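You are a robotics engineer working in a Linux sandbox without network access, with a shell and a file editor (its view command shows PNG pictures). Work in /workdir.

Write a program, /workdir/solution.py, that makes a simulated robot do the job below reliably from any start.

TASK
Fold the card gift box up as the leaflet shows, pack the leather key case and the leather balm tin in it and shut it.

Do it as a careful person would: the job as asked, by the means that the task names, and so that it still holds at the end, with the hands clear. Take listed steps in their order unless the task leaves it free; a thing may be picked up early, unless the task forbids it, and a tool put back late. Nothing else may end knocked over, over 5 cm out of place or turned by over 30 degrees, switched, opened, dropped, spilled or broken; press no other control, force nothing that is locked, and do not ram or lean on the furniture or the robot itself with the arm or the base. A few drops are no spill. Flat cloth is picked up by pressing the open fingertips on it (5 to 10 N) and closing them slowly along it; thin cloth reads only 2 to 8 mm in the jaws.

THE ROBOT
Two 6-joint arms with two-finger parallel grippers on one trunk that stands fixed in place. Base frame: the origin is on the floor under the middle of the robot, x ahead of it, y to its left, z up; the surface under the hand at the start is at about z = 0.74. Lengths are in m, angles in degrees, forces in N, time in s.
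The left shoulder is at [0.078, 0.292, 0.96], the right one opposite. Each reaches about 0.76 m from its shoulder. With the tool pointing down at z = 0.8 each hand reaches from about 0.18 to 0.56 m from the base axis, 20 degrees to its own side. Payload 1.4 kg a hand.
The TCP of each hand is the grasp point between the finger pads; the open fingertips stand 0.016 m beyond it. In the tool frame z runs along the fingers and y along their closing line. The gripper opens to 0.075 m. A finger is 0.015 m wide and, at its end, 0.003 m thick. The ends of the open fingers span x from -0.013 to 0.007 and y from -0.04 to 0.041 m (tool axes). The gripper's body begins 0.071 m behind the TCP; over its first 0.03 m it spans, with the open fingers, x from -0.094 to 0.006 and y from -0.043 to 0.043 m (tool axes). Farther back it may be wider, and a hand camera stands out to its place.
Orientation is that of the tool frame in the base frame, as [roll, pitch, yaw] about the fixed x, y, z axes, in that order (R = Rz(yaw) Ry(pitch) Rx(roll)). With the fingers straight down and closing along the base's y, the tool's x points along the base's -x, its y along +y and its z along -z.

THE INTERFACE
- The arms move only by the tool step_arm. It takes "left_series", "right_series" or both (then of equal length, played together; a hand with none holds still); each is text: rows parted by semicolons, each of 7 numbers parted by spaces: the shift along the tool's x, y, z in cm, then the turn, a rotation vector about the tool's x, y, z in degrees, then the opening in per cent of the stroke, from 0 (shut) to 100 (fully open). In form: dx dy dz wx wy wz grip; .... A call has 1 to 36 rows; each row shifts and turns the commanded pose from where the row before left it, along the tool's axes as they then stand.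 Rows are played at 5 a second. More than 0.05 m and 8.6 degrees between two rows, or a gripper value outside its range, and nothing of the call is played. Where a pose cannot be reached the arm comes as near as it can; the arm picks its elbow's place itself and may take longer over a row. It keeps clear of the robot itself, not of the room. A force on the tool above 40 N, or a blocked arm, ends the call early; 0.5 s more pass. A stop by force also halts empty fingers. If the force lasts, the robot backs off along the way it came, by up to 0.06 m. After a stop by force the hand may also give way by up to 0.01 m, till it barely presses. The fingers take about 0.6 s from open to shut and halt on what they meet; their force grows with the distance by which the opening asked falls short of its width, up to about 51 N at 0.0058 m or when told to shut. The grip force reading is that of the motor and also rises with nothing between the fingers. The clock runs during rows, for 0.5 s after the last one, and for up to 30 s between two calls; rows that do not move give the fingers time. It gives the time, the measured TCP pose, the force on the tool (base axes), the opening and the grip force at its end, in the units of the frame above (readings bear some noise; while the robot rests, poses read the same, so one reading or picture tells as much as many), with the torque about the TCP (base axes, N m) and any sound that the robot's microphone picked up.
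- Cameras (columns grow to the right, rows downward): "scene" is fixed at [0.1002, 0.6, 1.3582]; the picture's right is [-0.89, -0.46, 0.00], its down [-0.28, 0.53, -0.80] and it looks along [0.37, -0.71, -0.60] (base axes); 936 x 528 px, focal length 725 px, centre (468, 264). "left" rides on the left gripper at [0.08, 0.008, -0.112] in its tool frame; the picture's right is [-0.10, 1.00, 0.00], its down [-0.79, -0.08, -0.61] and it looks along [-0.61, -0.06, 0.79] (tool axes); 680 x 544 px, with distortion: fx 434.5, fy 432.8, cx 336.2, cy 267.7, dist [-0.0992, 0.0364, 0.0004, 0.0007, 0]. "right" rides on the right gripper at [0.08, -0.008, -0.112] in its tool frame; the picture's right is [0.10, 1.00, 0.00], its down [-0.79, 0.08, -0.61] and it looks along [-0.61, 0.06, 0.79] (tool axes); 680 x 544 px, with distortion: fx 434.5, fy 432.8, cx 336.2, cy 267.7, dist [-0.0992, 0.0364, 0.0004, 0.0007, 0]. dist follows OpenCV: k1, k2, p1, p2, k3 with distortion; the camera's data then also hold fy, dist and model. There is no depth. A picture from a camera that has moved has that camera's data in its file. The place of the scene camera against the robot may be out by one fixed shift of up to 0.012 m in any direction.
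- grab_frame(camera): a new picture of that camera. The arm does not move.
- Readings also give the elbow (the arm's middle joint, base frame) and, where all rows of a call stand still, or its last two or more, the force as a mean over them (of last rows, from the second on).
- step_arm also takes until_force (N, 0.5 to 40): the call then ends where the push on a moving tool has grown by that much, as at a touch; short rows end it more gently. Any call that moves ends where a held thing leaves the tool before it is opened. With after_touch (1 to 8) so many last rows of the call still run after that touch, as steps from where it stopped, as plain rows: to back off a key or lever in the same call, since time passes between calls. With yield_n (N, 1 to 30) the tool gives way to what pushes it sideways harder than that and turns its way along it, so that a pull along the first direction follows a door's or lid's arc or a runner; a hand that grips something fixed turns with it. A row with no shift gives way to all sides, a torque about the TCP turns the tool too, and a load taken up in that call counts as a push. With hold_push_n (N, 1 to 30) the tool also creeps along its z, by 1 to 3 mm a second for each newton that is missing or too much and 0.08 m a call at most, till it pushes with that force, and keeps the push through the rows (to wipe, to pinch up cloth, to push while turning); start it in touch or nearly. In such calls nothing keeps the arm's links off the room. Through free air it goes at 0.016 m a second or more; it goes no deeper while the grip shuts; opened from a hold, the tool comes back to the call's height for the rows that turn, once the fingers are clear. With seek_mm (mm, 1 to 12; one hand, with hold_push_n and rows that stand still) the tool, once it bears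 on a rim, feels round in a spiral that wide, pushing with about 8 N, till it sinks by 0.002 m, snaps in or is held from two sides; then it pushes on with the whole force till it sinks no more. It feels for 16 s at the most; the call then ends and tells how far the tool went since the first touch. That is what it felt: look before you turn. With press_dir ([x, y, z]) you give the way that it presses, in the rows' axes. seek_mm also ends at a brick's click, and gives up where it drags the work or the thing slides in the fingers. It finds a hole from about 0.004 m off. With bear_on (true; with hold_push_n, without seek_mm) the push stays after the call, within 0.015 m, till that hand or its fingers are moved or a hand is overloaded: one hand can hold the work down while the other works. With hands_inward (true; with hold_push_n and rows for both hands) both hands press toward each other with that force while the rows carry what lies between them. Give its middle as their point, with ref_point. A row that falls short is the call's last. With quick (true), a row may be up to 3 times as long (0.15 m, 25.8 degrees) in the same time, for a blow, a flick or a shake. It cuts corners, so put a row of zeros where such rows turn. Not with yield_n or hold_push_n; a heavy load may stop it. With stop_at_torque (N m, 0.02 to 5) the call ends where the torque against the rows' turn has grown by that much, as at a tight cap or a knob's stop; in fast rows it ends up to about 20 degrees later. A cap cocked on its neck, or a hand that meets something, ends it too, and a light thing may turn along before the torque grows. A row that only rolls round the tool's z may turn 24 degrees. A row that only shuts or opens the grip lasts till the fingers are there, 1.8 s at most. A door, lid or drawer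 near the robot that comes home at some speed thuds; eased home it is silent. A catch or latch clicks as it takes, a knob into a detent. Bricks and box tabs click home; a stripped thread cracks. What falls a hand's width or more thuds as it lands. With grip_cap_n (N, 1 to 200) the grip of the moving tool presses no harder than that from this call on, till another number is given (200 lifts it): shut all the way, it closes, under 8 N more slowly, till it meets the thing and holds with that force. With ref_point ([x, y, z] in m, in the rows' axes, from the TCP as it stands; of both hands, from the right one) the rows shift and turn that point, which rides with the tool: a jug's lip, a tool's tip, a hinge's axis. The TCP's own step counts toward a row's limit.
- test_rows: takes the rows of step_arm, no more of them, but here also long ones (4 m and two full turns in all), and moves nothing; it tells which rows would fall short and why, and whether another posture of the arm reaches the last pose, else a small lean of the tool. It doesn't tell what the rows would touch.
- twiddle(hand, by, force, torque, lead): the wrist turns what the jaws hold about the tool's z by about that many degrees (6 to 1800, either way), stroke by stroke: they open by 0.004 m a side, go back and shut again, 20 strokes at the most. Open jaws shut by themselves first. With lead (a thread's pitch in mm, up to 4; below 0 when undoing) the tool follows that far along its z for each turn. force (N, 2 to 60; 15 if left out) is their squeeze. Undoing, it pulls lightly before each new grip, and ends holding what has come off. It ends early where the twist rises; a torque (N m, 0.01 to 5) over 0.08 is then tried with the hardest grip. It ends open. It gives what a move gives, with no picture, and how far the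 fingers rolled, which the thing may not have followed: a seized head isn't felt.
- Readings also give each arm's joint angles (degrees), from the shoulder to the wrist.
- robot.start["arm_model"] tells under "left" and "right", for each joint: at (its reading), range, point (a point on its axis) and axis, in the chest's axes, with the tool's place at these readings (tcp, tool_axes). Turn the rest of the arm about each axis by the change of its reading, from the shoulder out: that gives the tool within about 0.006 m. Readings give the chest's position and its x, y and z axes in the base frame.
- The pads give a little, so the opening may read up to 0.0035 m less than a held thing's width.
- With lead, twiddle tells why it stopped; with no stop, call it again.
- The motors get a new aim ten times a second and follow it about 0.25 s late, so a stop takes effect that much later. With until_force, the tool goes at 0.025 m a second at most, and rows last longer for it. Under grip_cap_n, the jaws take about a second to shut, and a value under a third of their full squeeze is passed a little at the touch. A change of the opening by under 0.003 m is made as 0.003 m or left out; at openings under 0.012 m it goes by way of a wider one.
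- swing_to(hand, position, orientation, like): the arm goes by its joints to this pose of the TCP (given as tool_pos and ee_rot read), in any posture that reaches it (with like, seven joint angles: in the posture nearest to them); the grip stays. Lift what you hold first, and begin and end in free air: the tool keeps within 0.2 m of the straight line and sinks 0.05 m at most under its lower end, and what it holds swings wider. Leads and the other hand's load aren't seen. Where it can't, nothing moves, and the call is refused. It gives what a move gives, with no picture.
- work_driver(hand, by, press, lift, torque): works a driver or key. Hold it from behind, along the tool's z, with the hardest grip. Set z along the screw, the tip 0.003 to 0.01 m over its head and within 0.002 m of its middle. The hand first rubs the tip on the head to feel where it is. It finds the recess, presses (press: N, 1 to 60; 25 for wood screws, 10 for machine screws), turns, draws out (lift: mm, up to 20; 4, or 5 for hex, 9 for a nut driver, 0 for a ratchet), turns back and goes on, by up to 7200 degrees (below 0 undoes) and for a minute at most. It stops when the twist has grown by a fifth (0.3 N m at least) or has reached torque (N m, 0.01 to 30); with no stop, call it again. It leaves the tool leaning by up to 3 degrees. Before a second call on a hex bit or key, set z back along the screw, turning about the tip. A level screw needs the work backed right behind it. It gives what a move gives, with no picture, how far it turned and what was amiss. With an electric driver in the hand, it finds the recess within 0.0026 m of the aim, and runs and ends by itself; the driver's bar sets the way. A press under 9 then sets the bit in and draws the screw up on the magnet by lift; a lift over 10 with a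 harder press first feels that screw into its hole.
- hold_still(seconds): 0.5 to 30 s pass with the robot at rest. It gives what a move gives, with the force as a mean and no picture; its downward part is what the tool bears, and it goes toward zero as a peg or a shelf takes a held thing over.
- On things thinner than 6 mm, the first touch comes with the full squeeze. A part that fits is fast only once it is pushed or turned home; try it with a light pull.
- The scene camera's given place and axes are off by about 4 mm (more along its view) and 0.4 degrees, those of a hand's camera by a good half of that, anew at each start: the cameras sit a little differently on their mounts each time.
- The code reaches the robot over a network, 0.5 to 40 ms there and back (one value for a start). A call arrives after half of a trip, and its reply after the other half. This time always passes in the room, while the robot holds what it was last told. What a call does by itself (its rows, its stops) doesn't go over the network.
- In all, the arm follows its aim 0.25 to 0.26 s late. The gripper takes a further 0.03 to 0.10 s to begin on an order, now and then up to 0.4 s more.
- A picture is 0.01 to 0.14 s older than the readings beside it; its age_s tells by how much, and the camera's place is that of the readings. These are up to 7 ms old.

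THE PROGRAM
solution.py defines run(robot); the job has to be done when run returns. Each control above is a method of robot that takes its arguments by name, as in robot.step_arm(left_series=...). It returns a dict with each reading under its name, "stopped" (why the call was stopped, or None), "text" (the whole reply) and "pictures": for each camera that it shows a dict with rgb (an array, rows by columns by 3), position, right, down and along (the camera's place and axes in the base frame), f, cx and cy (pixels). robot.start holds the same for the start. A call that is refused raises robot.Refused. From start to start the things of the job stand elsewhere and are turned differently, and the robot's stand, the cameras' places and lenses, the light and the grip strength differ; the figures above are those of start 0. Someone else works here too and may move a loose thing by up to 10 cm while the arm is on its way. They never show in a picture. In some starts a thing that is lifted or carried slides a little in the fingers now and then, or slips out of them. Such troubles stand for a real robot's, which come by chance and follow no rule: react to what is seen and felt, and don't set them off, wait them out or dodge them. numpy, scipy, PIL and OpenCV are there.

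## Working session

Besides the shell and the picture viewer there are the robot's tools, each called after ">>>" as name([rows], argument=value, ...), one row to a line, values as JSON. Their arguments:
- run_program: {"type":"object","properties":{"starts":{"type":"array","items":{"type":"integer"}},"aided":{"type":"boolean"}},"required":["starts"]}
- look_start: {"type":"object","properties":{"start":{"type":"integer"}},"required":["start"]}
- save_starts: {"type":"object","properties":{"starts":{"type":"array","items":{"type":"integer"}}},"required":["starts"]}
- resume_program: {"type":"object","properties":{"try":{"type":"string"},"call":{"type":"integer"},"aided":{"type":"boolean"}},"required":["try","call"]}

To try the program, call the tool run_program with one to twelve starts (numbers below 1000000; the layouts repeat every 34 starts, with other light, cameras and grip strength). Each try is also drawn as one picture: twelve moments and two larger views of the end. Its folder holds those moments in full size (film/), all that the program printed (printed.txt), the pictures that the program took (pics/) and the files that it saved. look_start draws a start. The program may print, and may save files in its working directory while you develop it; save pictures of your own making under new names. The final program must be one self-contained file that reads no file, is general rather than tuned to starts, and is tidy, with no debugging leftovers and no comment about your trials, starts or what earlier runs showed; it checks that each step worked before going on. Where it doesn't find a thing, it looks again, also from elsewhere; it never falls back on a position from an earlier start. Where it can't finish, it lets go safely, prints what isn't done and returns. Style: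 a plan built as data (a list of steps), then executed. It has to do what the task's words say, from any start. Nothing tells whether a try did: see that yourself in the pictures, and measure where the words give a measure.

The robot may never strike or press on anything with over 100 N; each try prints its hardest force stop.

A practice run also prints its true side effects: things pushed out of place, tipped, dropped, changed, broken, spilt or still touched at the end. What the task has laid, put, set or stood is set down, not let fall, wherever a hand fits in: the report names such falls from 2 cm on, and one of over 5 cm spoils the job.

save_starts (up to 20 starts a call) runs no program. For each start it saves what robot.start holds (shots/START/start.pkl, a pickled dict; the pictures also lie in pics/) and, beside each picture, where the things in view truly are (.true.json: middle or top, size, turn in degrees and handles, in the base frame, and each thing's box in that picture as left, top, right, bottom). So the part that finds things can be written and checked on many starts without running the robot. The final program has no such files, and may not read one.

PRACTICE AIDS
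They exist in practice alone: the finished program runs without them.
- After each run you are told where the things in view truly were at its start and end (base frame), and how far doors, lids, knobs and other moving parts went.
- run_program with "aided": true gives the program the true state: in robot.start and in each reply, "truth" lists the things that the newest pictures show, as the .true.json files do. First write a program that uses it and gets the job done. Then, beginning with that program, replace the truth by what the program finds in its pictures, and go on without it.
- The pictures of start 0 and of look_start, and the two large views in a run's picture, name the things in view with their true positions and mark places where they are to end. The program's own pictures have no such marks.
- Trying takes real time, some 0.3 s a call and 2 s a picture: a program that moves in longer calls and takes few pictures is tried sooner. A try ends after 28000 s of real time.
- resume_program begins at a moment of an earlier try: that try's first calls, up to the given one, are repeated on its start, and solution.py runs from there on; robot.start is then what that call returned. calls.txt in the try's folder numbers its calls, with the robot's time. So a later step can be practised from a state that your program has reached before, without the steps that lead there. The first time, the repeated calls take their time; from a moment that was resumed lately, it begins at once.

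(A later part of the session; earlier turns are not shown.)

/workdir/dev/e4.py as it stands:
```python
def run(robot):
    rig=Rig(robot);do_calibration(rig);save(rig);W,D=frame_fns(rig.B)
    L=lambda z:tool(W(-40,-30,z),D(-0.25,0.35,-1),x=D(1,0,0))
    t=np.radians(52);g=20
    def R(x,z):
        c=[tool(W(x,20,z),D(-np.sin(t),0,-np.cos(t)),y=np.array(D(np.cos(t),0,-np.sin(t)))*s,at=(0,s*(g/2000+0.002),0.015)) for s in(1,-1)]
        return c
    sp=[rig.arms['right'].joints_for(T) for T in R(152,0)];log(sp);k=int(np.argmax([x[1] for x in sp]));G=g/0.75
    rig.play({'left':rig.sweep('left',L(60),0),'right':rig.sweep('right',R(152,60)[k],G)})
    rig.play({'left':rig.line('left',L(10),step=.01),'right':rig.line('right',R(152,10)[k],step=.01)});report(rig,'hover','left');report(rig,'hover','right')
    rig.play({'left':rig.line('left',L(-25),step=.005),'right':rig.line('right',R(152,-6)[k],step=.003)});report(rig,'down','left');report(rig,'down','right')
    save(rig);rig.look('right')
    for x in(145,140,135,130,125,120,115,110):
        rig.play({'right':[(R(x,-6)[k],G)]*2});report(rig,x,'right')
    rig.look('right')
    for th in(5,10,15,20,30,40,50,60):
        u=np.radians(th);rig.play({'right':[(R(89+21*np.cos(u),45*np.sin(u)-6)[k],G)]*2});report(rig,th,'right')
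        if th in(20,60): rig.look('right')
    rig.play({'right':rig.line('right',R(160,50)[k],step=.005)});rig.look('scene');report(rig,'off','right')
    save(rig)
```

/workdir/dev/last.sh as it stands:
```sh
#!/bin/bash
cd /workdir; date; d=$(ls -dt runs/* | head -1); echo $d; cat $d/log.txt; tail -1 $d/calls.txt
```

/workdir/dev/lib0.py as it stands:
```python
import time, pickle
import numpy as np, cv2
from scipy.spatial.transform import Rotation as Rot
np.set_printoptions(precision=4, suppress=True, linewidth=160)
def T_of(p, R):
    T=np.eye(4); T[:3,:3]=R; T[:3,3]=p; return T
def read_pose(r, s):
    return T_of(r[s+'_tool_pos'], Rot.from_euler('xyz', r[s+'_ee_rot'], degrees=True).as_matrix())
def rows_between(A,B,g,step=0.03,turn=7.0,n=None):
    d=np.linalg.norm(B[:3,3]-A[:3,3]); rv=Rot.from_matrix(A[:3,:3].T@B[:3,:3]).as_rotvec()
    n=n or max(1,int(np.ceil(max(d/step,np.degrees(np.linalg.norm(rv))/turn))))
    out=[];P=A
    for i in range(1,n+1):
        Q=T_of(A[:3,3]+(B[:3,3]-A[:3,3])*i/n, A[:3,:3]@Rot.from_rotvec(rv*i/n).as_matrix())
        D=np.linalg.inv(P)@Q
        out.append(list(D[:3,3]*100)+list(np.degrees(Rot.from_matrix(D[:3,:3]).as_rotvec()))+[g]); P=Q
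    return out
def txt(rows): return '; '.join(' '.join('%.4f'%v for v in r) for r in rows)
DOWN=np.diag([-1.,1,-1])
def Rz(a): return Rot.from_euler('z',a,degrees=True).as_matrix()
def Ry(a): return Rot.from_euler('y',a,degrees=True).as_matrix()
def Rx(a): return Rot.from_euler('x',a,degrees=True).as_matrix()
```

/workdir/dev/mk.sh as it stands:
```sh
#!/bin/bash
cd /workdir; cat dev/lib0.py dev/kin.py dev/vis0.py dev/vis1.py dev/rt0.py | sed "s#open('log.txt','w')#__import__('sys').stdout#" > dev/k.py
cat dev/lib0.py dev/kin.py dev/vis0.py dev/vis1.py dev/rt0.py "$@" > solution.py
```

>>> run_program(starts=[18], aided=true)

```text
start 18: the program crashed; ended at 79 s after 61 calls; force stops 0; side effects: none; picture: runs/008_start18/film.png
truly, at the start (base frame, m): card gift box middle [0.475, -0.043, 0.741], turned -175.0 degrees; leather key case middle [0.587, 0.223, 0.75], turned 161.0 degrees; card gift box inside top [0.475, -0.045, 0.743], turned -175.0 degrees; leather balm tin middle [0.428, 0.226, 0.75], turned -55.0 degrees; card gift box right lid wing middle [0.39, -0.234, 0.741], turned to 0.0 degrees (shut 90.0, open 0.0); card gift box lid flap middle [0.498, -0.304, 0.741], turned to 0.0 degrees (shut 90.0, open 0.0); card gift box lid middle [0.49, -0.222, 0.741], turned to -0.0 degrees (shut 90.0, open 0.0); card gift box right back ear middle [0.371, -0.144, 0.741], turned to 0.0 degrees (shut 90.0, open 0.0); card gift box back wall middle [0.483, -0.135, 0.741], turned to -0.0 degrees (shut 90.0, open 0.0)
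truly, at the end (base frame, m): card gift box middle [0.475, -0.043, 0.741], turned -175.0 degrees; leather key case middle [0.587, 0.223, 0.75], turned 161.0 degrees; card gift box inside top [0.475, -0.045, 0.743], turned -175.0 degrees; leather balm tin middle [0.428, 0.226, 0.75], turned -55.0 degrees; card gift box right side middle [0.363, -0.053, 0.741], turned to -0.0 degrees (shut 90.0, open 0.0); card gift box front wall middle [0.467, 0.049, 0.741], turned to -0.0 degrees (shut 90.0, open 0.0); card gift box right back ear middle [0.371, -0.144, 0.741], turned to 0.0 degrees (shut 90.0, open 0.0); card gift box left side middle [0.587, -0.033, 0.741], turned to -0.0 degrees (shut 90.0, open 0.0); card gift box left front ear middle [0.578, 0.059, 0.741], turned to -0.0 degrees (shut 90.0, open 0.0); card gift box wall top middle [0.464, 0.077, 0.741], turned to -0.0 degrees (shut 90.0, open 0.0); card gift box right front ear middle [0.355, 0.039, 0.741], turned to -0.0 degrees (shut 90.0, open 0.0); card gift box inner wall middle [0.462, 0.106, 0.741], turned to -0.0 degrees (shut 90.0, open 0.0); card gift box back wall middle [0.483, -0.135, 0.741], turned to -0.0 degrees (shut 90.0, open 0.0); card gift box left back ear middle [0.594, -0.125, 0.741], turned to 0.0 degrees (shut 90.0, open 0.0); card gift box right lid wing middle [0.39, -0.234, 0.741], turned to 0.0 degrees (shut 90.0, open 0.0); card gift box lid middle [0.49, -0.222, 0.741], turned to -0.0 degrees (shut 90.0, open 0.0)
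truly, parts that move: card gift box right lid wing turns from 90 (shut) to 0 (open) degrees: 0 at the start, 0 to 0 on the way, 0 at the end; card gift box lid flap turns from 90 (shut) to 0 (open) degrees: 0 at the start, 0 to 0 on the way, 0 at the end; card gift box lid turns from 90 (shut) to 0 (open) degrees: -0 at the start, -0 to -0 on the way, -0 at the end; card gift box right back ear turns from 90 (shut) to 0 (open) degrees: 0 at the start, 0 to 0 on the way, 0 at the end; card gift box back wall turns from 90 (shut) to 0 (open) degrees: -0 at the start, -0 to -0 on the way, -0 at the end; card gift box inner wall turns from 90 (shut) to 0 (open) degrees: -0 at the start, -0 to -0 on the way, -0 at the end; card gift box wall top turns from 90 (shut) to 0 (open) degrees: -0 at the start, -0 to -0 on the way, -0 at the end; card gift box front wall turns from 90 (shut) to 0 (open) degrees: -0 at the start, -0 to -0 on the way, -0 at the end
Traceback (most recent call last):
  File "solution.py", line 326, in run
    rig.play({'left':rig.line('left',L(10),step=.01),'right':rig.line('right',R(152,10)[k],step=.01)});report(rig,'hover','left');report(rig,'hover','right')
    ~~~~~~~~^^^^^^^^^^^^^^^^^^^^^^^^^^^^^^^^^^^^^^^^^^^^^^^^^^^^^^^^^^^^^^^^^^^^^^^^^^^^^^^^^^^^^^^^^^
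  File "solution.py", line 232, in play
    if 'short' in t: log('SHORT',t);raise Short()
                                    ^^^^^^^^^^^^^
<run_path>.Short
```

```bash
/workdir/dev/last.sh | tail -32
```

```text
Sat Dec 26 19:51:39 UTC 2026
runs/008_start18
left 195 0.09
left 123 0.15
left 292 0.2
left 199 0.12
left 244 0.38
left 246 0.12
left 159 0.11
left 150 0.1
lens [-0.0023 -0.0001  0.0025] 84 0.12051132501093192
right 131 0.06
right 278 0.13
right 184 0.15
right 261 0.19
right 189 0.09
right 182 0.12
right 205 0.13
right 191 0.11
lens [ 0.0004  0.001  -0.001 ] 84 0.10882688815068448
cal 0.9346651271530189 [array([-0.1, -0. , -0.5, -2.8, -0.5,  2.3, -0.1,  0.1, -0.8,  0.1, -0.1, -0.1, -5.9,  2.5,  3.4]), array([-0.1, -0.2, -0.4, -1.3,  1.3, -0.1, -0.3,  0.1, -0.7,  0.2,  0. , -0. , -0.9,  0.8,  1.5])] [-0.0065  0.0039  0.      0.      0.     -0.0017]
SAVED state 58
[(array([ 62.0979,  38.4078, 141.7638, -34.0407, 130.1112, -46.3635]), np.float64(33.2361643994781)), (array([ 49.0516,  38.4262, 159.6992, -59.8276, 121.9113, 120.8366]), np.float64(-2.836601175774689))]
SHORT right hand would fall short: row 6 (row 6: the arm would meet the robot's body; short by 0.004 m and 0.0 degrees; no clear posture reaches the last pose from here; it does with the tool turned by [-9.0, -1.0, -12.0] degrees about the base axes)
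61 79.1 s test_rows
```

```bash
cd /workdir; sed -i "s#rig=Rig(robot);do_calibration(rig);save(rig);#rig=Rig(robot);restore(rig,'/workdir/runs/008_start18/state_58.pkl');#; s/np.radians(52)/np.radians(42)/" dev/e4.py; dev/mk.sh dev/e4.py
```

```text
(no output)
```

>>> resume_program(try="008_start18", call=58, aided=true)

```text
start 18: the program ran to its end; ended at 101 s after 45 calls; force stops 2, the hardest at 40 N; side effects: none; picture: runs/009_start18/film.png
truly, at the start (base frame, m): card gift box middle [0.475, -0.043, 0.741], turned -175.0 degrees; leather key case middle [0.587, 0.223, 0.75], turned 161.0 degrees; card gift box inside top [0.475, -0.045, 0.743], turned -175.0 degrees; leather balm tin middle [0.428, 0.226, 0.75], turned -55.0 degrees; card gift box right lid wing middle [0.39, -0.234, 0.741], turned to 0.0 degrees (shut 90.0, open 0.0); card gift box lid flap middle [0.498, -0.304, 0.741], turned to 0.0 degrees (shut 90.0, open 0.0); card gift box lid middle [0.49, -0.222, 0.741], turned to -0.0 degrees (shut 90.0, open 0.0); card gift box right back ear middle [0.371, -0.144, 0.741], turned to 0.0 degrees (shut 90.0, open 0.0); card gift box back wall middle [0.483, -0.135, 0.741], turned to -0.0 degrees (shut 90.0, open 0.0)
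truly, at the end (base frame, m): card gift box middle [0.515, -0.047, 0.741], turned -175.0 degrees; leather key case middle [0.587, 0.223, 0.75], turned 161.0 degrees; card gift box inside top [0.515, -0.049, 0.743], turned -175.0 degrees; leather balm tin middle [0.428, 0.226, 0.75], turned -55.0 degrees; card gift box front wall middle [0.506, 0.045, 0.741], turned to 0.0 degrees (shut 90.0, open 0.0); card gift box wall top middle [0.503, 0.074, 0.742], turned to 0.0 degrees (shut 90.0, open 0.0); card gift box right side middle [0.403, -0.057, 0.742], turned to 0.0 degrees (shut 90.0, open 0.0); card gift box left side middle [0.626, -0.037, 0.742], turned to 0.0 degrees (shut 90.0, open 0.0); card gift box inner wall middle [0.501, 0.102, 0.742], turned to 0.0 degrees (shut 90.0, open 0.0); card gift box left front ear middle [0.617, 0.056, 0.742], turned to 0.1 degrees (shut 90.0, open 0.0); card gift box back wall middle [0.523, -0.139, 0.742], turned to 0.0 degrees (shut 90.0, open 0.0); card gift box right back ear middle [0.412, -0.149, 0.742], turned to 0.1 degrees (shut 90.0, open 0.0); card gift box right front ear middle [0.394, 0.035, 0.742], turned to 0.0 degrees (shut 90.0, open 0.0); card gift box left back ear middle [0.635, -0.128, 0.742], turned to 0.0 degrees (shut 90.0, open 0.0); card gift box right lid wing middle [0.431, -0.238, 0.742], turned to 0.0 degrees (shut 90.0, open 0.0); card gift box lid middle [0.531, -0.225, 0.742], turned to -0.0 degrees (shut 90.0, open 0.0)
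truly, parts that move: card gift box right lid wing turns from 90 (shut) to 0 (open) degrees: 0 at the start, 0 to 0 on the way, 0 at the end; card gift box lid flap turns from 90 (shut) to 0 (open) degrees: 0 at the start, 0 to 0 on the way, 0 at the end; card gift box lid turns from 90 (shut) to 0 (open) degrees: -0 at the start, -0 to -0 on the way, -0 at the end; card gift box right back ear turns from 90 (shut) to 0 (open) degrees: 0 at the start, 0 to 0.1 on the way, 0.1 at the end; card gift box back wall turns from 90 (shut) to 0 (open) degrees: -0 at the start, -0 to -0 on the way, 0 at the end; card gift box inner wall turns from 90 (shut) to 0 (open) degrees: -0 at the start, -0 to -0 on the way, 0 at the end; card gift box wall top turns from 90 (shut) to 0 (open) degrees: -0 at the start, -0 to -0 on the way, 0 at the end; card gift box front wall turns from 90 (shut) to 0 (open) degrees: -0 at the start, -0 to -0 on the way, 0 at the end
```

```bash
/workdir/dev/last.sh | tail -32
```

```text
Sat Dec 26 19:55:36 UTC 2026
runs/009_start18
[(array([ 58.4034,  33.5371, 137.3926, -18.1541, 121.1827, -44.9204]), np.float64(37.60741678926453)), (array([ 45.1292,  28.7184, 155.1517, -37.431 , 114.2359, 122.1224]), np.float64(-4.122445822995019))]
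hover left tip [-38.  -28.8  10.4] aim [-40.2 -29.9  10.1] F [ 8.5 -5.9  2.5] gap 0.0 |  [0.475, -0.043, 0.741] -175.0 0 
hover right tip [145.6  20.1  17.2] aim [143.   19.9  18.1] F [0.8 1.1 2.3] gap 0.0203 |  [0.475, -0.043, 0.741] -175.0 0 
down left tip [-43.  -21.9   2.4] aim [-40.2 -29.9 -24.9] F [ 1.9 -1.4  7.5] gap 0.0 |  [0.48, -0.048, 0.741] -176.0 0 
down right tip [145.5  21.9   9.9] aim [143.   19.9   2.1] F [5.1 2.4 7.4] gap 0.0203 |  [0.48, -0.048, 0.741] -176.0 0 
SAVED state 64
145 right tip [143.6  20.1   9.7] aim [136.   20.    2.1] F [10.5  1.4 10.3] gap 0.0203 |  [0.48, -0.048, 0.741] -176.0 0 
140 right tip [140.5  17.6   9.7] aim [131.   20.    2.1] F [12.8  1.7 13. ] gap 0.0203 |  [0.48, -0.048, 0.741] -176.0 0 
135 right tip [135.9  15.8   9.6] aim [126.   20.    2.1] F [13.4 -0.6 14.3] gap 0.0203 |  [0.48, -0.048, 0.741] -176.0 0 
STOP stopped in row 2 (right hand): the force on the tool passed its limit at 40 N (the readings are from after the stop); the commanded pose is now the measured one
130 right tip [134.3  14.3  10.4] aim [133.8  14.9  10.3] F [ 0.6 -0.4  0.4] gap 0.0203 |  [0.48, -0.048, 0.741] -176.0 0 
STOP stopped in row 2 (right hand): the force on the tool passed its limit at 40 N (the readings are from after the stop); the commanded pose is now the measured one
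125 right tip [129.3  11.5  10.6] aim [128.9  12.2  10.4] F [0.9 0.  0.4] gap 0.0203 |  [0.48, -0.048, 0.741] -176.0 0 
120 right tip [103.5  19.9   9.4] aim [111.   20.    2.1] F [1.4 1.  4.3] gap 0.0203 |  [0.505, -0.048, 0.742] -174.0 0 
115 right tip [98.6 18.9  9.5] aim [106.   20.    2.1] F [1.3 0.5 4.5] gap 0.0199 |  [0.51, -0.047, 0.742] -174.0 0 
110 right tip [94.  19.   9.5] aim [101.   20.    2.1] F [ 1.8 -0.4  2.7] gap 0.0199 |  [0.514, -0.047, 0.742] -175.0 0 
5 right tip [94.8 19.4  9.9] aim [101.  20.   6.] F [-0.1 -0.8 -0.9] gap 0.0203 |  [0.515, -0.047, 0.741] -175.0 0 
10 right tip [97.8 20.7 10.9] aim [100.7  20.    9.9] F [-1.4 -1.4 -4.7] gap 0.0203 |  [0.515, -0.047, 0.741] -175.0 0 
15 right tip [97.7 21.5 13.5] aim [100.3  20.   13.7] F [-0.4 -1.2 -1.8] gap 0.0203 |  [0.515, -0.047, 0.741] -175.0 0 
20 right tip [98.1 21.4 16.5] aim [99.8 20.  17.5] F [ 0.4  0.1 -1.7] gap 0.0203 |  [0.515, -0.047, 0.741] -175.0 0 
30 right tip [96.5 20.4 23.8] aim [98.2 20.  24.6] F [-0.3  0.  -0.7] gap 0.0203 |  [0.515, -0.047, 0.741] -175.0 0 
40 right tip [95.3 21.  29.8] aim [96.1 20.  31. ] F [-0.3  0.7 -2. ] gap 0.0203 |  [0.515, -0.047, 0.741] -175.0 0 
50 right tip [93.3 21.5 35.1] aim [93.5 20.  36.5] F [-0.2  0.6 -1.5] gap 0.0203 |  [0.515, -0.047, 0.741] -175.0 0 
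60 right tip [90.3 21.5 40.9] aim [90.5 20.  41. ] F [-0.1 -0.3 -1.5] gap 0.0203 |  [0.515, -0.047, 0.741] -175.0 0 
off right tip [150.4  21.3  55.6] aim [151.   19.9  58.1] F [-1.5 -1.1 -1. ] gap 0.0203 |  [0.515, -0.047, 0.741] -175.0 0 
SAVED state 103
103 101.0 s grab_frame
```

```bash
cd /workdir; ls; ls dev runs runs/009_start18 runs/009_start18/film; wc -l dev/*.py; cat dev/mk.sh
```

```text
dev
pics
runs
shots
solution.py
start0
tmp
dev:
e1.py
e2.py
e3.py
e4.py
k.py
kin.py
last.sh
lib0.py
mk.sh
rt0.py
util.py
vis0.py
vis1.py

runs:
003_start7
004_start14
004_start7
004_start8
005_start7
006_start7
007_start7
008_start18
009_start18

runs/009_start18:
calls.txt
film
film.png
hist.pkl
log.txt
pics
printed.txt
solution.py
state_103.pkl
state_64.pkl

runs/009_start18/film:
00_0s.png
01_14s.png
02_20s.png
03_34s.png
04_40s.png
05_52s.png
06_58s.png
07_69s.png
08_79s.png
09_90s.png
10_96s.png
11_101s.png
   31 dev/e1.py
   44 dev/e2.py
   15 dev/e3.py
   20 dev/e4.py
  316 dev/k.py
   34 dev/kin.py
   22 dev/lib0.py
  164 dev/rt0.py
   17 dev/util.py
   73 dev/vis0.py
   23 dev/vis1.py
  759 total
#!/bin/bash
cd /workdir; cat dev/lib0.py dev/kin.py dev/vis0.py dev/vis1.py dev/rt0.py | sed "s#open('log.txt','w')#__import__('sys').stdout#" > dev/k.py
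cat dev/lib0.py dev/kin.py dev/vis0.py dev/vis1.py dev/rt0.py "$@" > solution.py
```

```bash
cd /workdir; cat dev/lib0.py dev/kin.py dev/rt0.py
```

```text
import time, pickle
import numpy as np, cv2
from scipy.spatial.transform import Rotation as Rot
np.set_printoptions(precision=4, suppress=True, linewidth=160)
def T_of(p, R):
    T=np.eye(4); T[:3,:3]=R; T[:3,3]=p; return T
def read_pose(r, s):
    return T_of(r[s+'_tool_pos'], Rot.from_euler('xyz', r[s+'_ee_rot'], degrees=True).as_matrix())
def rows_between(A,B,g,step=0.03,turn=7.0,n=None):
    d=np.linalg.norm(B[:3,3]-A[:3,3]); rv=Rot.from_matrix(A[:3,:3].T@B[:3,:3]).as_rotvec()
    n=n or max(1,int(np.ceil(max(d/step,np.degrees(np.linalg.norm(rv))/turn))))
    out=[];P=A
    for i in range(1,n+1):
        Q=T_of(A[:3,3]+(B[:3,3]-A[:3,3])*i/n, A[:3,:3]@Rot.from_rotvec(rv*i/n).as_matrix())
        D=np.linalg.inv(P)@Q
        out.append(list(D[:3,3]*100)+list(np.degrees(Rot.from_matrix(D[:3,:3]).as_rotvec()))+[g]); P=Q
    return out
def txt(rows): return '; '.join(' '.join('%.4f'%v for v in r) for r in rows)
DOWN=np.diag([-1.,1,-1])
def Rz(a): return Rot.from_euler('z',a,degrees=True).as_matrix()
def Ry(a): return Rot.from_euler('y',a,degrees=True).as_matrix()
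def Rx(a): return Rot.from_euler('x',a,degrees=True).as_matrix()
SHOULDER_Z, YAW_X, YAW_Y, SHOULDER_OUT = 0.96, 0.06, 0.30, 0.02
UPPER, FORE, FORE_BEND, WRIST = 0.264, 0.2522, np.radians(13.76), 0.0739
WRIST_IN_TOOL = np.array([-0.0439, 0.0, -0.1664])
LIMITS = np.array([[-148, 173], [-88, 118], [2, 175], [-88, 88], [2, 178], [-118, 118]], float)
SIGN = {'left': 1.0, 'right': -1.0}
def frames(side, q):
    s = SIGN[side]
    T = T_of([YAW_X, s*YAW_Y, SHOULDER_Z], Rz(-s*q[0])); out=[T]
    T = T @ T_of([SHOULDER_OUT,0,0], Ry(q[1])); out.append(T)
    T = T @ T_of([0,0,UPPER], Ry(q[2])); out.append(T)
    T = T @ T_of([-FORE*np.sin(FORE_BEND),0,FORE*np.cos(FORE_BEND)], Ry(q[3])); out.append(T)
    T = T @ T_of([0,0,WRIST], Rx(-s*(q[4]-90))); out.append(T)
    T = T @ T_of([0,0,0], Rz(-s*q[5])); out.append(T)
    out.append(T @ T_of(-WRIST_IN_TOOL, np.eye(3)))
    return out
def fk(side,q): return frames(side,q)[-1]
def ik(side, T):
    s = SIGN[side]
    w = T[:3,3] + T[:3,:3] @ WRIST_IN_TOOL - [YAW_X, s*YAW_Y, SHOULDER_Z]
    az = np.arctan2(w[1], w[0])
    R = Rz(-np.degrees(az)) @ T[:3,:3]
    pitch = np.arctan2(R[0,2], R[2,2]) % (2*np.pi)
    lean = np.arcsin(np.clip(-R[1,2],-1,1))
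    roll = np.arctan2(R[1,0], R[1,1])
    a = np.hypot(w[0], w[1]) - SHOULDER_OUT - WRIST*np.sin(pitch); b = w[2] - WRIST*np.cos(pitch)
    d = np.hypot(a,b)
    c = (d*d-UPPER**2-FORE**2)/(2*UPPER*FORE)
    bend = np.arccos(np.clip(c,-1,1))
    q2 = np.arctan2(a,b) - np.arctan2(FORE*np.sin(bend), UPPER+FORE*np.cos(bend))
    q3 = bend + FORE_BEND
    q = np.degrees([-s*az, q2, q3, pitch-q2-q3, np.pi/2 - s*lean, -s*roll])
    spare = min((q-LIMITS[:,0]).min(), (LIMITS[:,1]-q).min(), (UPPER+FORE-0.004-d)*1000)
    return q, spare
def joints(r,s): return np.array(r[s+'_joint angles'])[[0,1,3,4,5,6]]
from scipy.optimize import least_squares
LAG=np.array([0.28,0.36,0.3,0.24,0.26,0.24])
SAG=np.array([0,0.048,0.025,0.71,0,0]); SLACK=np.array([-0.14,-0.02,-0.01,-0.025,-0.04,-0.04])
def gravity_torque(side,q):
    F=frames(side,q)
    com=[(1,F[1]@[0,0,0.132,1],1.2),(2,F[2]@[-0.05,0,0.12,1],1.0),(3,F[3]@[0,0,0.06,1],0.45),(4,F[4]@[0,0,0.02,1],0.4),(5,F[5]@[0,0,0.08,1],0.6)]
    out=F[0][:3,0]
    return np.array([sum(9.81*m*(c[:3]-F[j][:3,3])@out for k,c,m in com if k>=j) if j in(1,2,3) else 0 for j in range(6)])
def shift(v): return T_of(v,np.eye(3))
def log6(T): return np.r_[T[:3,3],Rot.from_matrix(T[:3,:3]).as_rotvec()]
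inv=np.linalg.inv
PRIOR=np.array([1,1,1,4,1,4, .5,.5,.5, .25,.25,.25, 15,15,4])
class Arm:
    def __init__(self,side,reply):
        self.side=side; self.cmd=read_pose(reply,side); self.read=self.cmd; self.grip=100.; self.cal=np.zeros(15); self.lens=np.zeros(3)
        self.q=ik(side,self.read)[0]; self.way=np.zeros(6); self.views=[]; self.goal=self.q; self.lead=np.zeros(6)
    def note(self,reply):
        self.read=read_pose(reply,self.side); q=ik(self.side,self.read)[0]
        self.way=np.clip(self.way+(q-self.q)/0.3,-1,1); self.q=q
        self.force=np.array(reply.get(self.side+'_mean force',reply[self.side+'_ft_force'])); self.gap=reply[self.side+'_finger_gap']
    def actual(self,q=None,way=None,cal=None,sag=None):
        if q is None: q,way=self.q,self.way
        cal=self.cal if cal is None else cal
        sag=SAG*gravity_torque(self.side,q) if sag is None else sag
        return shift(cal[12:]*1e-3)@fk(self.side,q+cal[:6]+sag+(0 if way is None else SLACK*way))@shift(cal[6:9]*1e-3+[0.0016,0,0])
    def camera(self,cal=None):
        cal=self.cal if cal is None else cal
        return shift(self.lens)@mount(self.side)@twist(np.r_[0,0,0,np.radians(cal[9:12])])
    def joints_for(self,T):
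        q,spare=ik(self.side,shift(-self.cal[12:]*1e-3)@T@shift(-self.cal[6:9]*1e-3-[0.0016,0,0]))
        q=q-self.cal[:6]-SAG*gravity_torque(self.side,q)
        return q,min(spare,(q-LIMITS[:,0]).min(),(LIMITS[:,1]-q).min())
    def aim(self): return self.actual(self.goal)
    def command(self,q):
        self.lead=np.clip(self.lead+(q-self.goal)/0.1,-1,1);self.goal=q
        return fk(self.side,q+LAG*self.lead)
def calibrate(arms,B0):
    def res(x):
        R=[];B=T_of(B0[:3,3]+[x[30]*1e-3,x[31]*1e-3,0],Rz(x[32])@B0[:3,:3])
        for i,a in enumerate(arms):
            c=x[15*i:15*i+15];M=inv(a.camera(c))
            for v in a.views:
                e=log6(inv(a.actual(v['q'],v['way'],c,v['sag']))@B@v['cam']@M)
                R+=list(e[:3]/0.0007)+list(np.degrees(e[3:])/0.15)
        return np.r_[R,x/np.r_[PRIOR,PRIOR,15,15,3]]
    x=np.zeros(33);r=res(x);J=np.stack([(res(x+e*1e-3)-r)/1e-3 for e in np.eye(33)],1)
    for k in range(6):
        w=np.ones(len(r)) if k<2 else 1/np.sqrt(1+(r/2.5)**2)
        x=x-np.linalg.lstsq(J*w[:,None],r*w,rcond=None)[0];r=res(x)
    for i,a in enumerate(arms): a.cal=x[15*i:15*i+15]
    return T_of(B0[:3,3]+[x[30]*1e-3,x[31]*1e-3,0],Rz(x[32])@B0[:3,:3]),np.sqrt(np.mean(r[:-33]**2))
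def blend(A,B,u):
    return T_of(A[:3,3]+(B[:3,3]-A[:3,3])*u,A[:3,:3]@Rot.from_rotvec(Rot.from_matrix(A[:3,:3].T@B[:3,:3]).as_rotvec()*u).as_matrix())
def apart(A,B):
    e=log6(inv(A)@B);return np.linalg.norm(e[:3]),np.degrees(np.linalg.norm(e[3:]))
class Rig:
    def __init__(self,robot):
        self.robot=robot;self.arms={s:Arm(s,robot.start) for s in SIGN};self.calls=0;self.note(robot.start)
    def note(self,r):
        self.reply=r
        for a in self.arms.values(): a.note(r)
        if 'truth' in r: self.truth={t['name'].replace('card gift box ',''):t for t in r['truth']}
    def play(self,paths,**opt):
        n=max(len(p) for p in paths.values());P={}
        for s,p in paths.items():
            a=self.arms[s];P[s]=[(a.cmd,a.grip)]
            for T,g in p:
                q,spare=a.joints_for(T)
                if spare<0: log('UNREACH',s,spare,q)
                P[s].append((a.command(q),P[s][-1][1] if g is None else g))
            P[s]+=[P[s][-1]]*(n-len(p))
        rows={s:[] for s in P}
        for i in range(n):
            m=max(int(np.ceil(max(d/0.045,t/8.2,1e-9))) for d,t in(apart(P[s][i][0],P[s][i+1][0]) for s in P))
            for s in P: rows[s]+=rows_between(P[s][i][0],P[s][i+1][0],P[s][i+1][1],n=m)
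        total=len(next(iter(rows.values())));k=int(np.ceil(total/36));cut=np.linspace(0,total,k+1).astype(int)
        for i,j in zip(cut,cut[1:]):
            if CHECK:
                t=self.robot.test_rows(**{s+'_series':txt(rows[s][i:j]) for s in rows})['text'];self.calls+=1
                if 'short' in t: log('SHORT',t);raise Short()
            r=self.robot.step_arm(**{s+'_series':txt(rows[s][i:j]) for s in rows},**opt);self.calls+=1;self.note(r)
            if r['stopped']: break
        for s in P:
            a=self.arms[s];a.cmd,a.grip=P[s][-1]
            if r['stopped'] or 'hold_push_n' in opt: a.cmd=a.read;a.goal=a.q;a.lead=np.zeros(6)
        if r['stopped']: log('STOP',r['stopped'])
        HIST.append({s:dict(cmd=ik(s,a.cmd)[0],q=a.q,F=a.force,M=r[s+'_moment']) for s,a in self.arms.items()});pickle.dump(HIST,open('hist.pkl','wb'))
        return r
    def line(self,s,T,grip=None,step=0.03,turn=7.0,start=None):
        A=self.arms[s].aim() if start is None else start;d,t=apart(A,T);n=int(np.ceil(max(d/step,t/turn,1e-9)))
        return [(blend(A,T,(i+1)/n),grip) for i in range(n)]
    def sweep(self,s,T,grip=None,start=None):
        a=self.arms[s];A=a.aim() if start is None else start;q0=a.joints_for(A)[0];q1=a.joints_for(T)[0]
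        n=int(np.ceil(max(np.abs(q1-q0).max()/6.5,apart(A,T)[0]/0.035,apart(A,T)[1]/7,1)))
        return [(a.actual(q0+(q1-q0)*(i+1)/n),grip) for i in range(n-1)]+[(T,grip)]
    def look(self,cam):
        r=self.robot.grab_frame(camera=cam);self.calls+=1
        if 'truth' in r: self.truth={t['name'].replace('card gift box ',''):t for t in r['truth']}
        return r['pictures'][cam]
    def survey(self,s,B):
        a=self.arms[s];p=self.look(s)
        C,info=fit_camera(p,a.actual()@a.camera(),B,hand_mask(p,s,a.gap))
        return p,C,info
HIST=[];CHECK=True
class Short(Exception): pass
LOG=open('log.txt','w')
def log(*a): print(*a,file=LOG,flush=True)
PARK={s:T_of([0.2,0.5*SIGN[s],0.95],Rz(50*SIGN[s])@DOWN) for s in SIGN}
def tool(tip,z,x=None,y=None,at=(0,0,0.015)):
    z=np.array(z,float);z/=np.linalg.norm(z)
    if x is None: x=np.cross(y,z)
    x=np.array(x,float);x-=z*(x@z);x/=np.linalg.norm(x)
    R=np.array([x,np.cross(z,x),z]).T
    return T_of(np.array(tip)-R@at,R)
def cal_poses(s,c,n=8):
    rng=np.random.default_rng(1);P=[]
    pts=np.array([[0,0.04,.016],[0,-.04,.016],[-.094,.06,-.071],[-.094,-.06,-.071],[.095,0,-.1]])
    while len(P)<40:
        q=np.array([rng.uniform(0,70),rng.uniform(0,70),rng.uniform(30,130),rng.uniform(0,85),rng.uniform(55,125),rng.uniform(-110,110)])
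        T=fk(s,q); W=pts@T[:3,:3].T+T[:3,3]
        if T[2,2]>-0.65 or W[:,2].min()<0.79 or W[:,2].min()>0.86 or W[:,0].max()>c[0]+0.13 or W[:,0].min()<0.2 or ik(s,T)[1]<5: continue
        o=(T@mount(s))[:3,3]; d=T[:3,:3]@np.array([-0.4,0,0.92])
        if d[2]>-0.55 or np.linalg.norm((o+d*(0.74-o[2])/d[2]-c)[:2])>0.09: continue
        P.append(q)
    P=np.array(P);Z=P/P.std(0);pick=[int(np.argmin(P[:,5]))]
    while len(pick)<n: pick.append(int(np.argmax(np.min([np.linalg.norm(Z-Z[k],axis=1) for k in pick],0))))
    return sorted(P[pick],key=lambda q:q[5])
def do_calibration(rig):
    b=rig.truth['card gift box'];B=T_of([*b['centre'][:2],0.7415],Rz(b['yaw']))
    rig.play({s:rig.sweep(s,PARK[s]) for s in SIGN})
    for s,a in rig.arms.items():
        pics=[]
        for q in cal_poses(s,B[:3,3]):
            T=a.actual(q);rig.play({s:rig.sweep(s,T)+[(T,None)]})
            p,C,info=rig.survey(s,B);pics.append(p['rgb'])
            if info['med']<0.6: a.views.append(dict(q=a.q,way=a.way,sag=SAG*gravity_torque(s,a.q),cam=inv(B)@C))
            log(s,info['n'],round(info['med'],2))
        p=dict(p,rgb=np.percentile(np.array(pics),85,axis=0).astype(np.uint8));a.lens,i=fit_fingers(p,s,a.gap);log('lens',a.lens,i['n'],i['med'])
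        rig.play({s:rig.sweep(s,PARK[s])})
    rig.B,e=calibrate(list(rig.arms.values()),B);log('cal',e,[a.cal.round(1) for a in rig.arms.values()],log6(inv(B)@rig.B))
def save(rig,name='state'):
    pickle.dump(dict(arms={s:a.__dict__ for s,a in rig.arms.items()},rest={k:v for k,v in rig.__dict__.items() if k not in('robot','arms','reply')}),open(f'{name}_{rig.calls}.pkl','wb'));log('SAVED',name,rig.calls)
def restore(rig,path):
    d=pickle.load(open(path,'rb'))
    for s in d['arms']: rig.arms[s].__dict__.update(d['arms'][s])
    rig.__dict__.update(d['rest'])
def angles(rig): return ' '.join('%s=%.0f'%(''.join(w[0] for w in k.split()) if ' ' in k else k,t['now']) for k,t in sorted(rig.truth.items()) if abs(t.get('now',0))>0.7)
def report(rig,tag,s):
    a=rig.arms[s];tip=(inv(rig.B)@a.actual()@[0,0,0.015,1])[:3]*1000;aim=(inv(rig.B)@a.aim()@[0,0,0.015,1])[:3]*1000
    b=rig.truth.get('card gift box',{})
    log(tag,s,'tip',tip.round(1),'aim',aim.round(1),'F',(rig.B[:3,:3].T@a.force).round(1),'gap',a.gap,'|',angles(rig),b.get('centre'),b.get('yaw'),b.get('tilt'),rig.reply.get('sound',''))

def either(a,T,tip=(0,0,0.015)):
    U=T@shift(tip)@T_of([0,0,0],Rz(180))@shift(-np.array(tip))
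    return max((T,U),key=lambda X:a.joints_for(X)[1])
def frame_fns(B):
    return (lambda x,y,z:(B@[x/1000,y/1000,z/1000,1])[:3]),(lambda x,y,z:B[:3,:3]@[x,y,z])
def start7(robot):
    rig=Rig(robot);restore(rig,'/workdir/runs/006_start7/state_38.pkl');B=rig.B;cal={s:a.cal for s,a in rig.arms.items()}
    restore(rig,'/workdir/runs/005_start7/state_35.pkl');rig.B=B
    for a in rig.arms.values(): a.goal=ik(a.side,a.cmd)[0];a.lead=np.zeros(6);a.cal=cal[a.side]
    return rig
def true_box(rig):
    b=rig.truth['card gift box'];rig.B=T_of([*b['centre'][:2],0.7415],Rz(b['yaw']));return frame_fns(rig.B)
```

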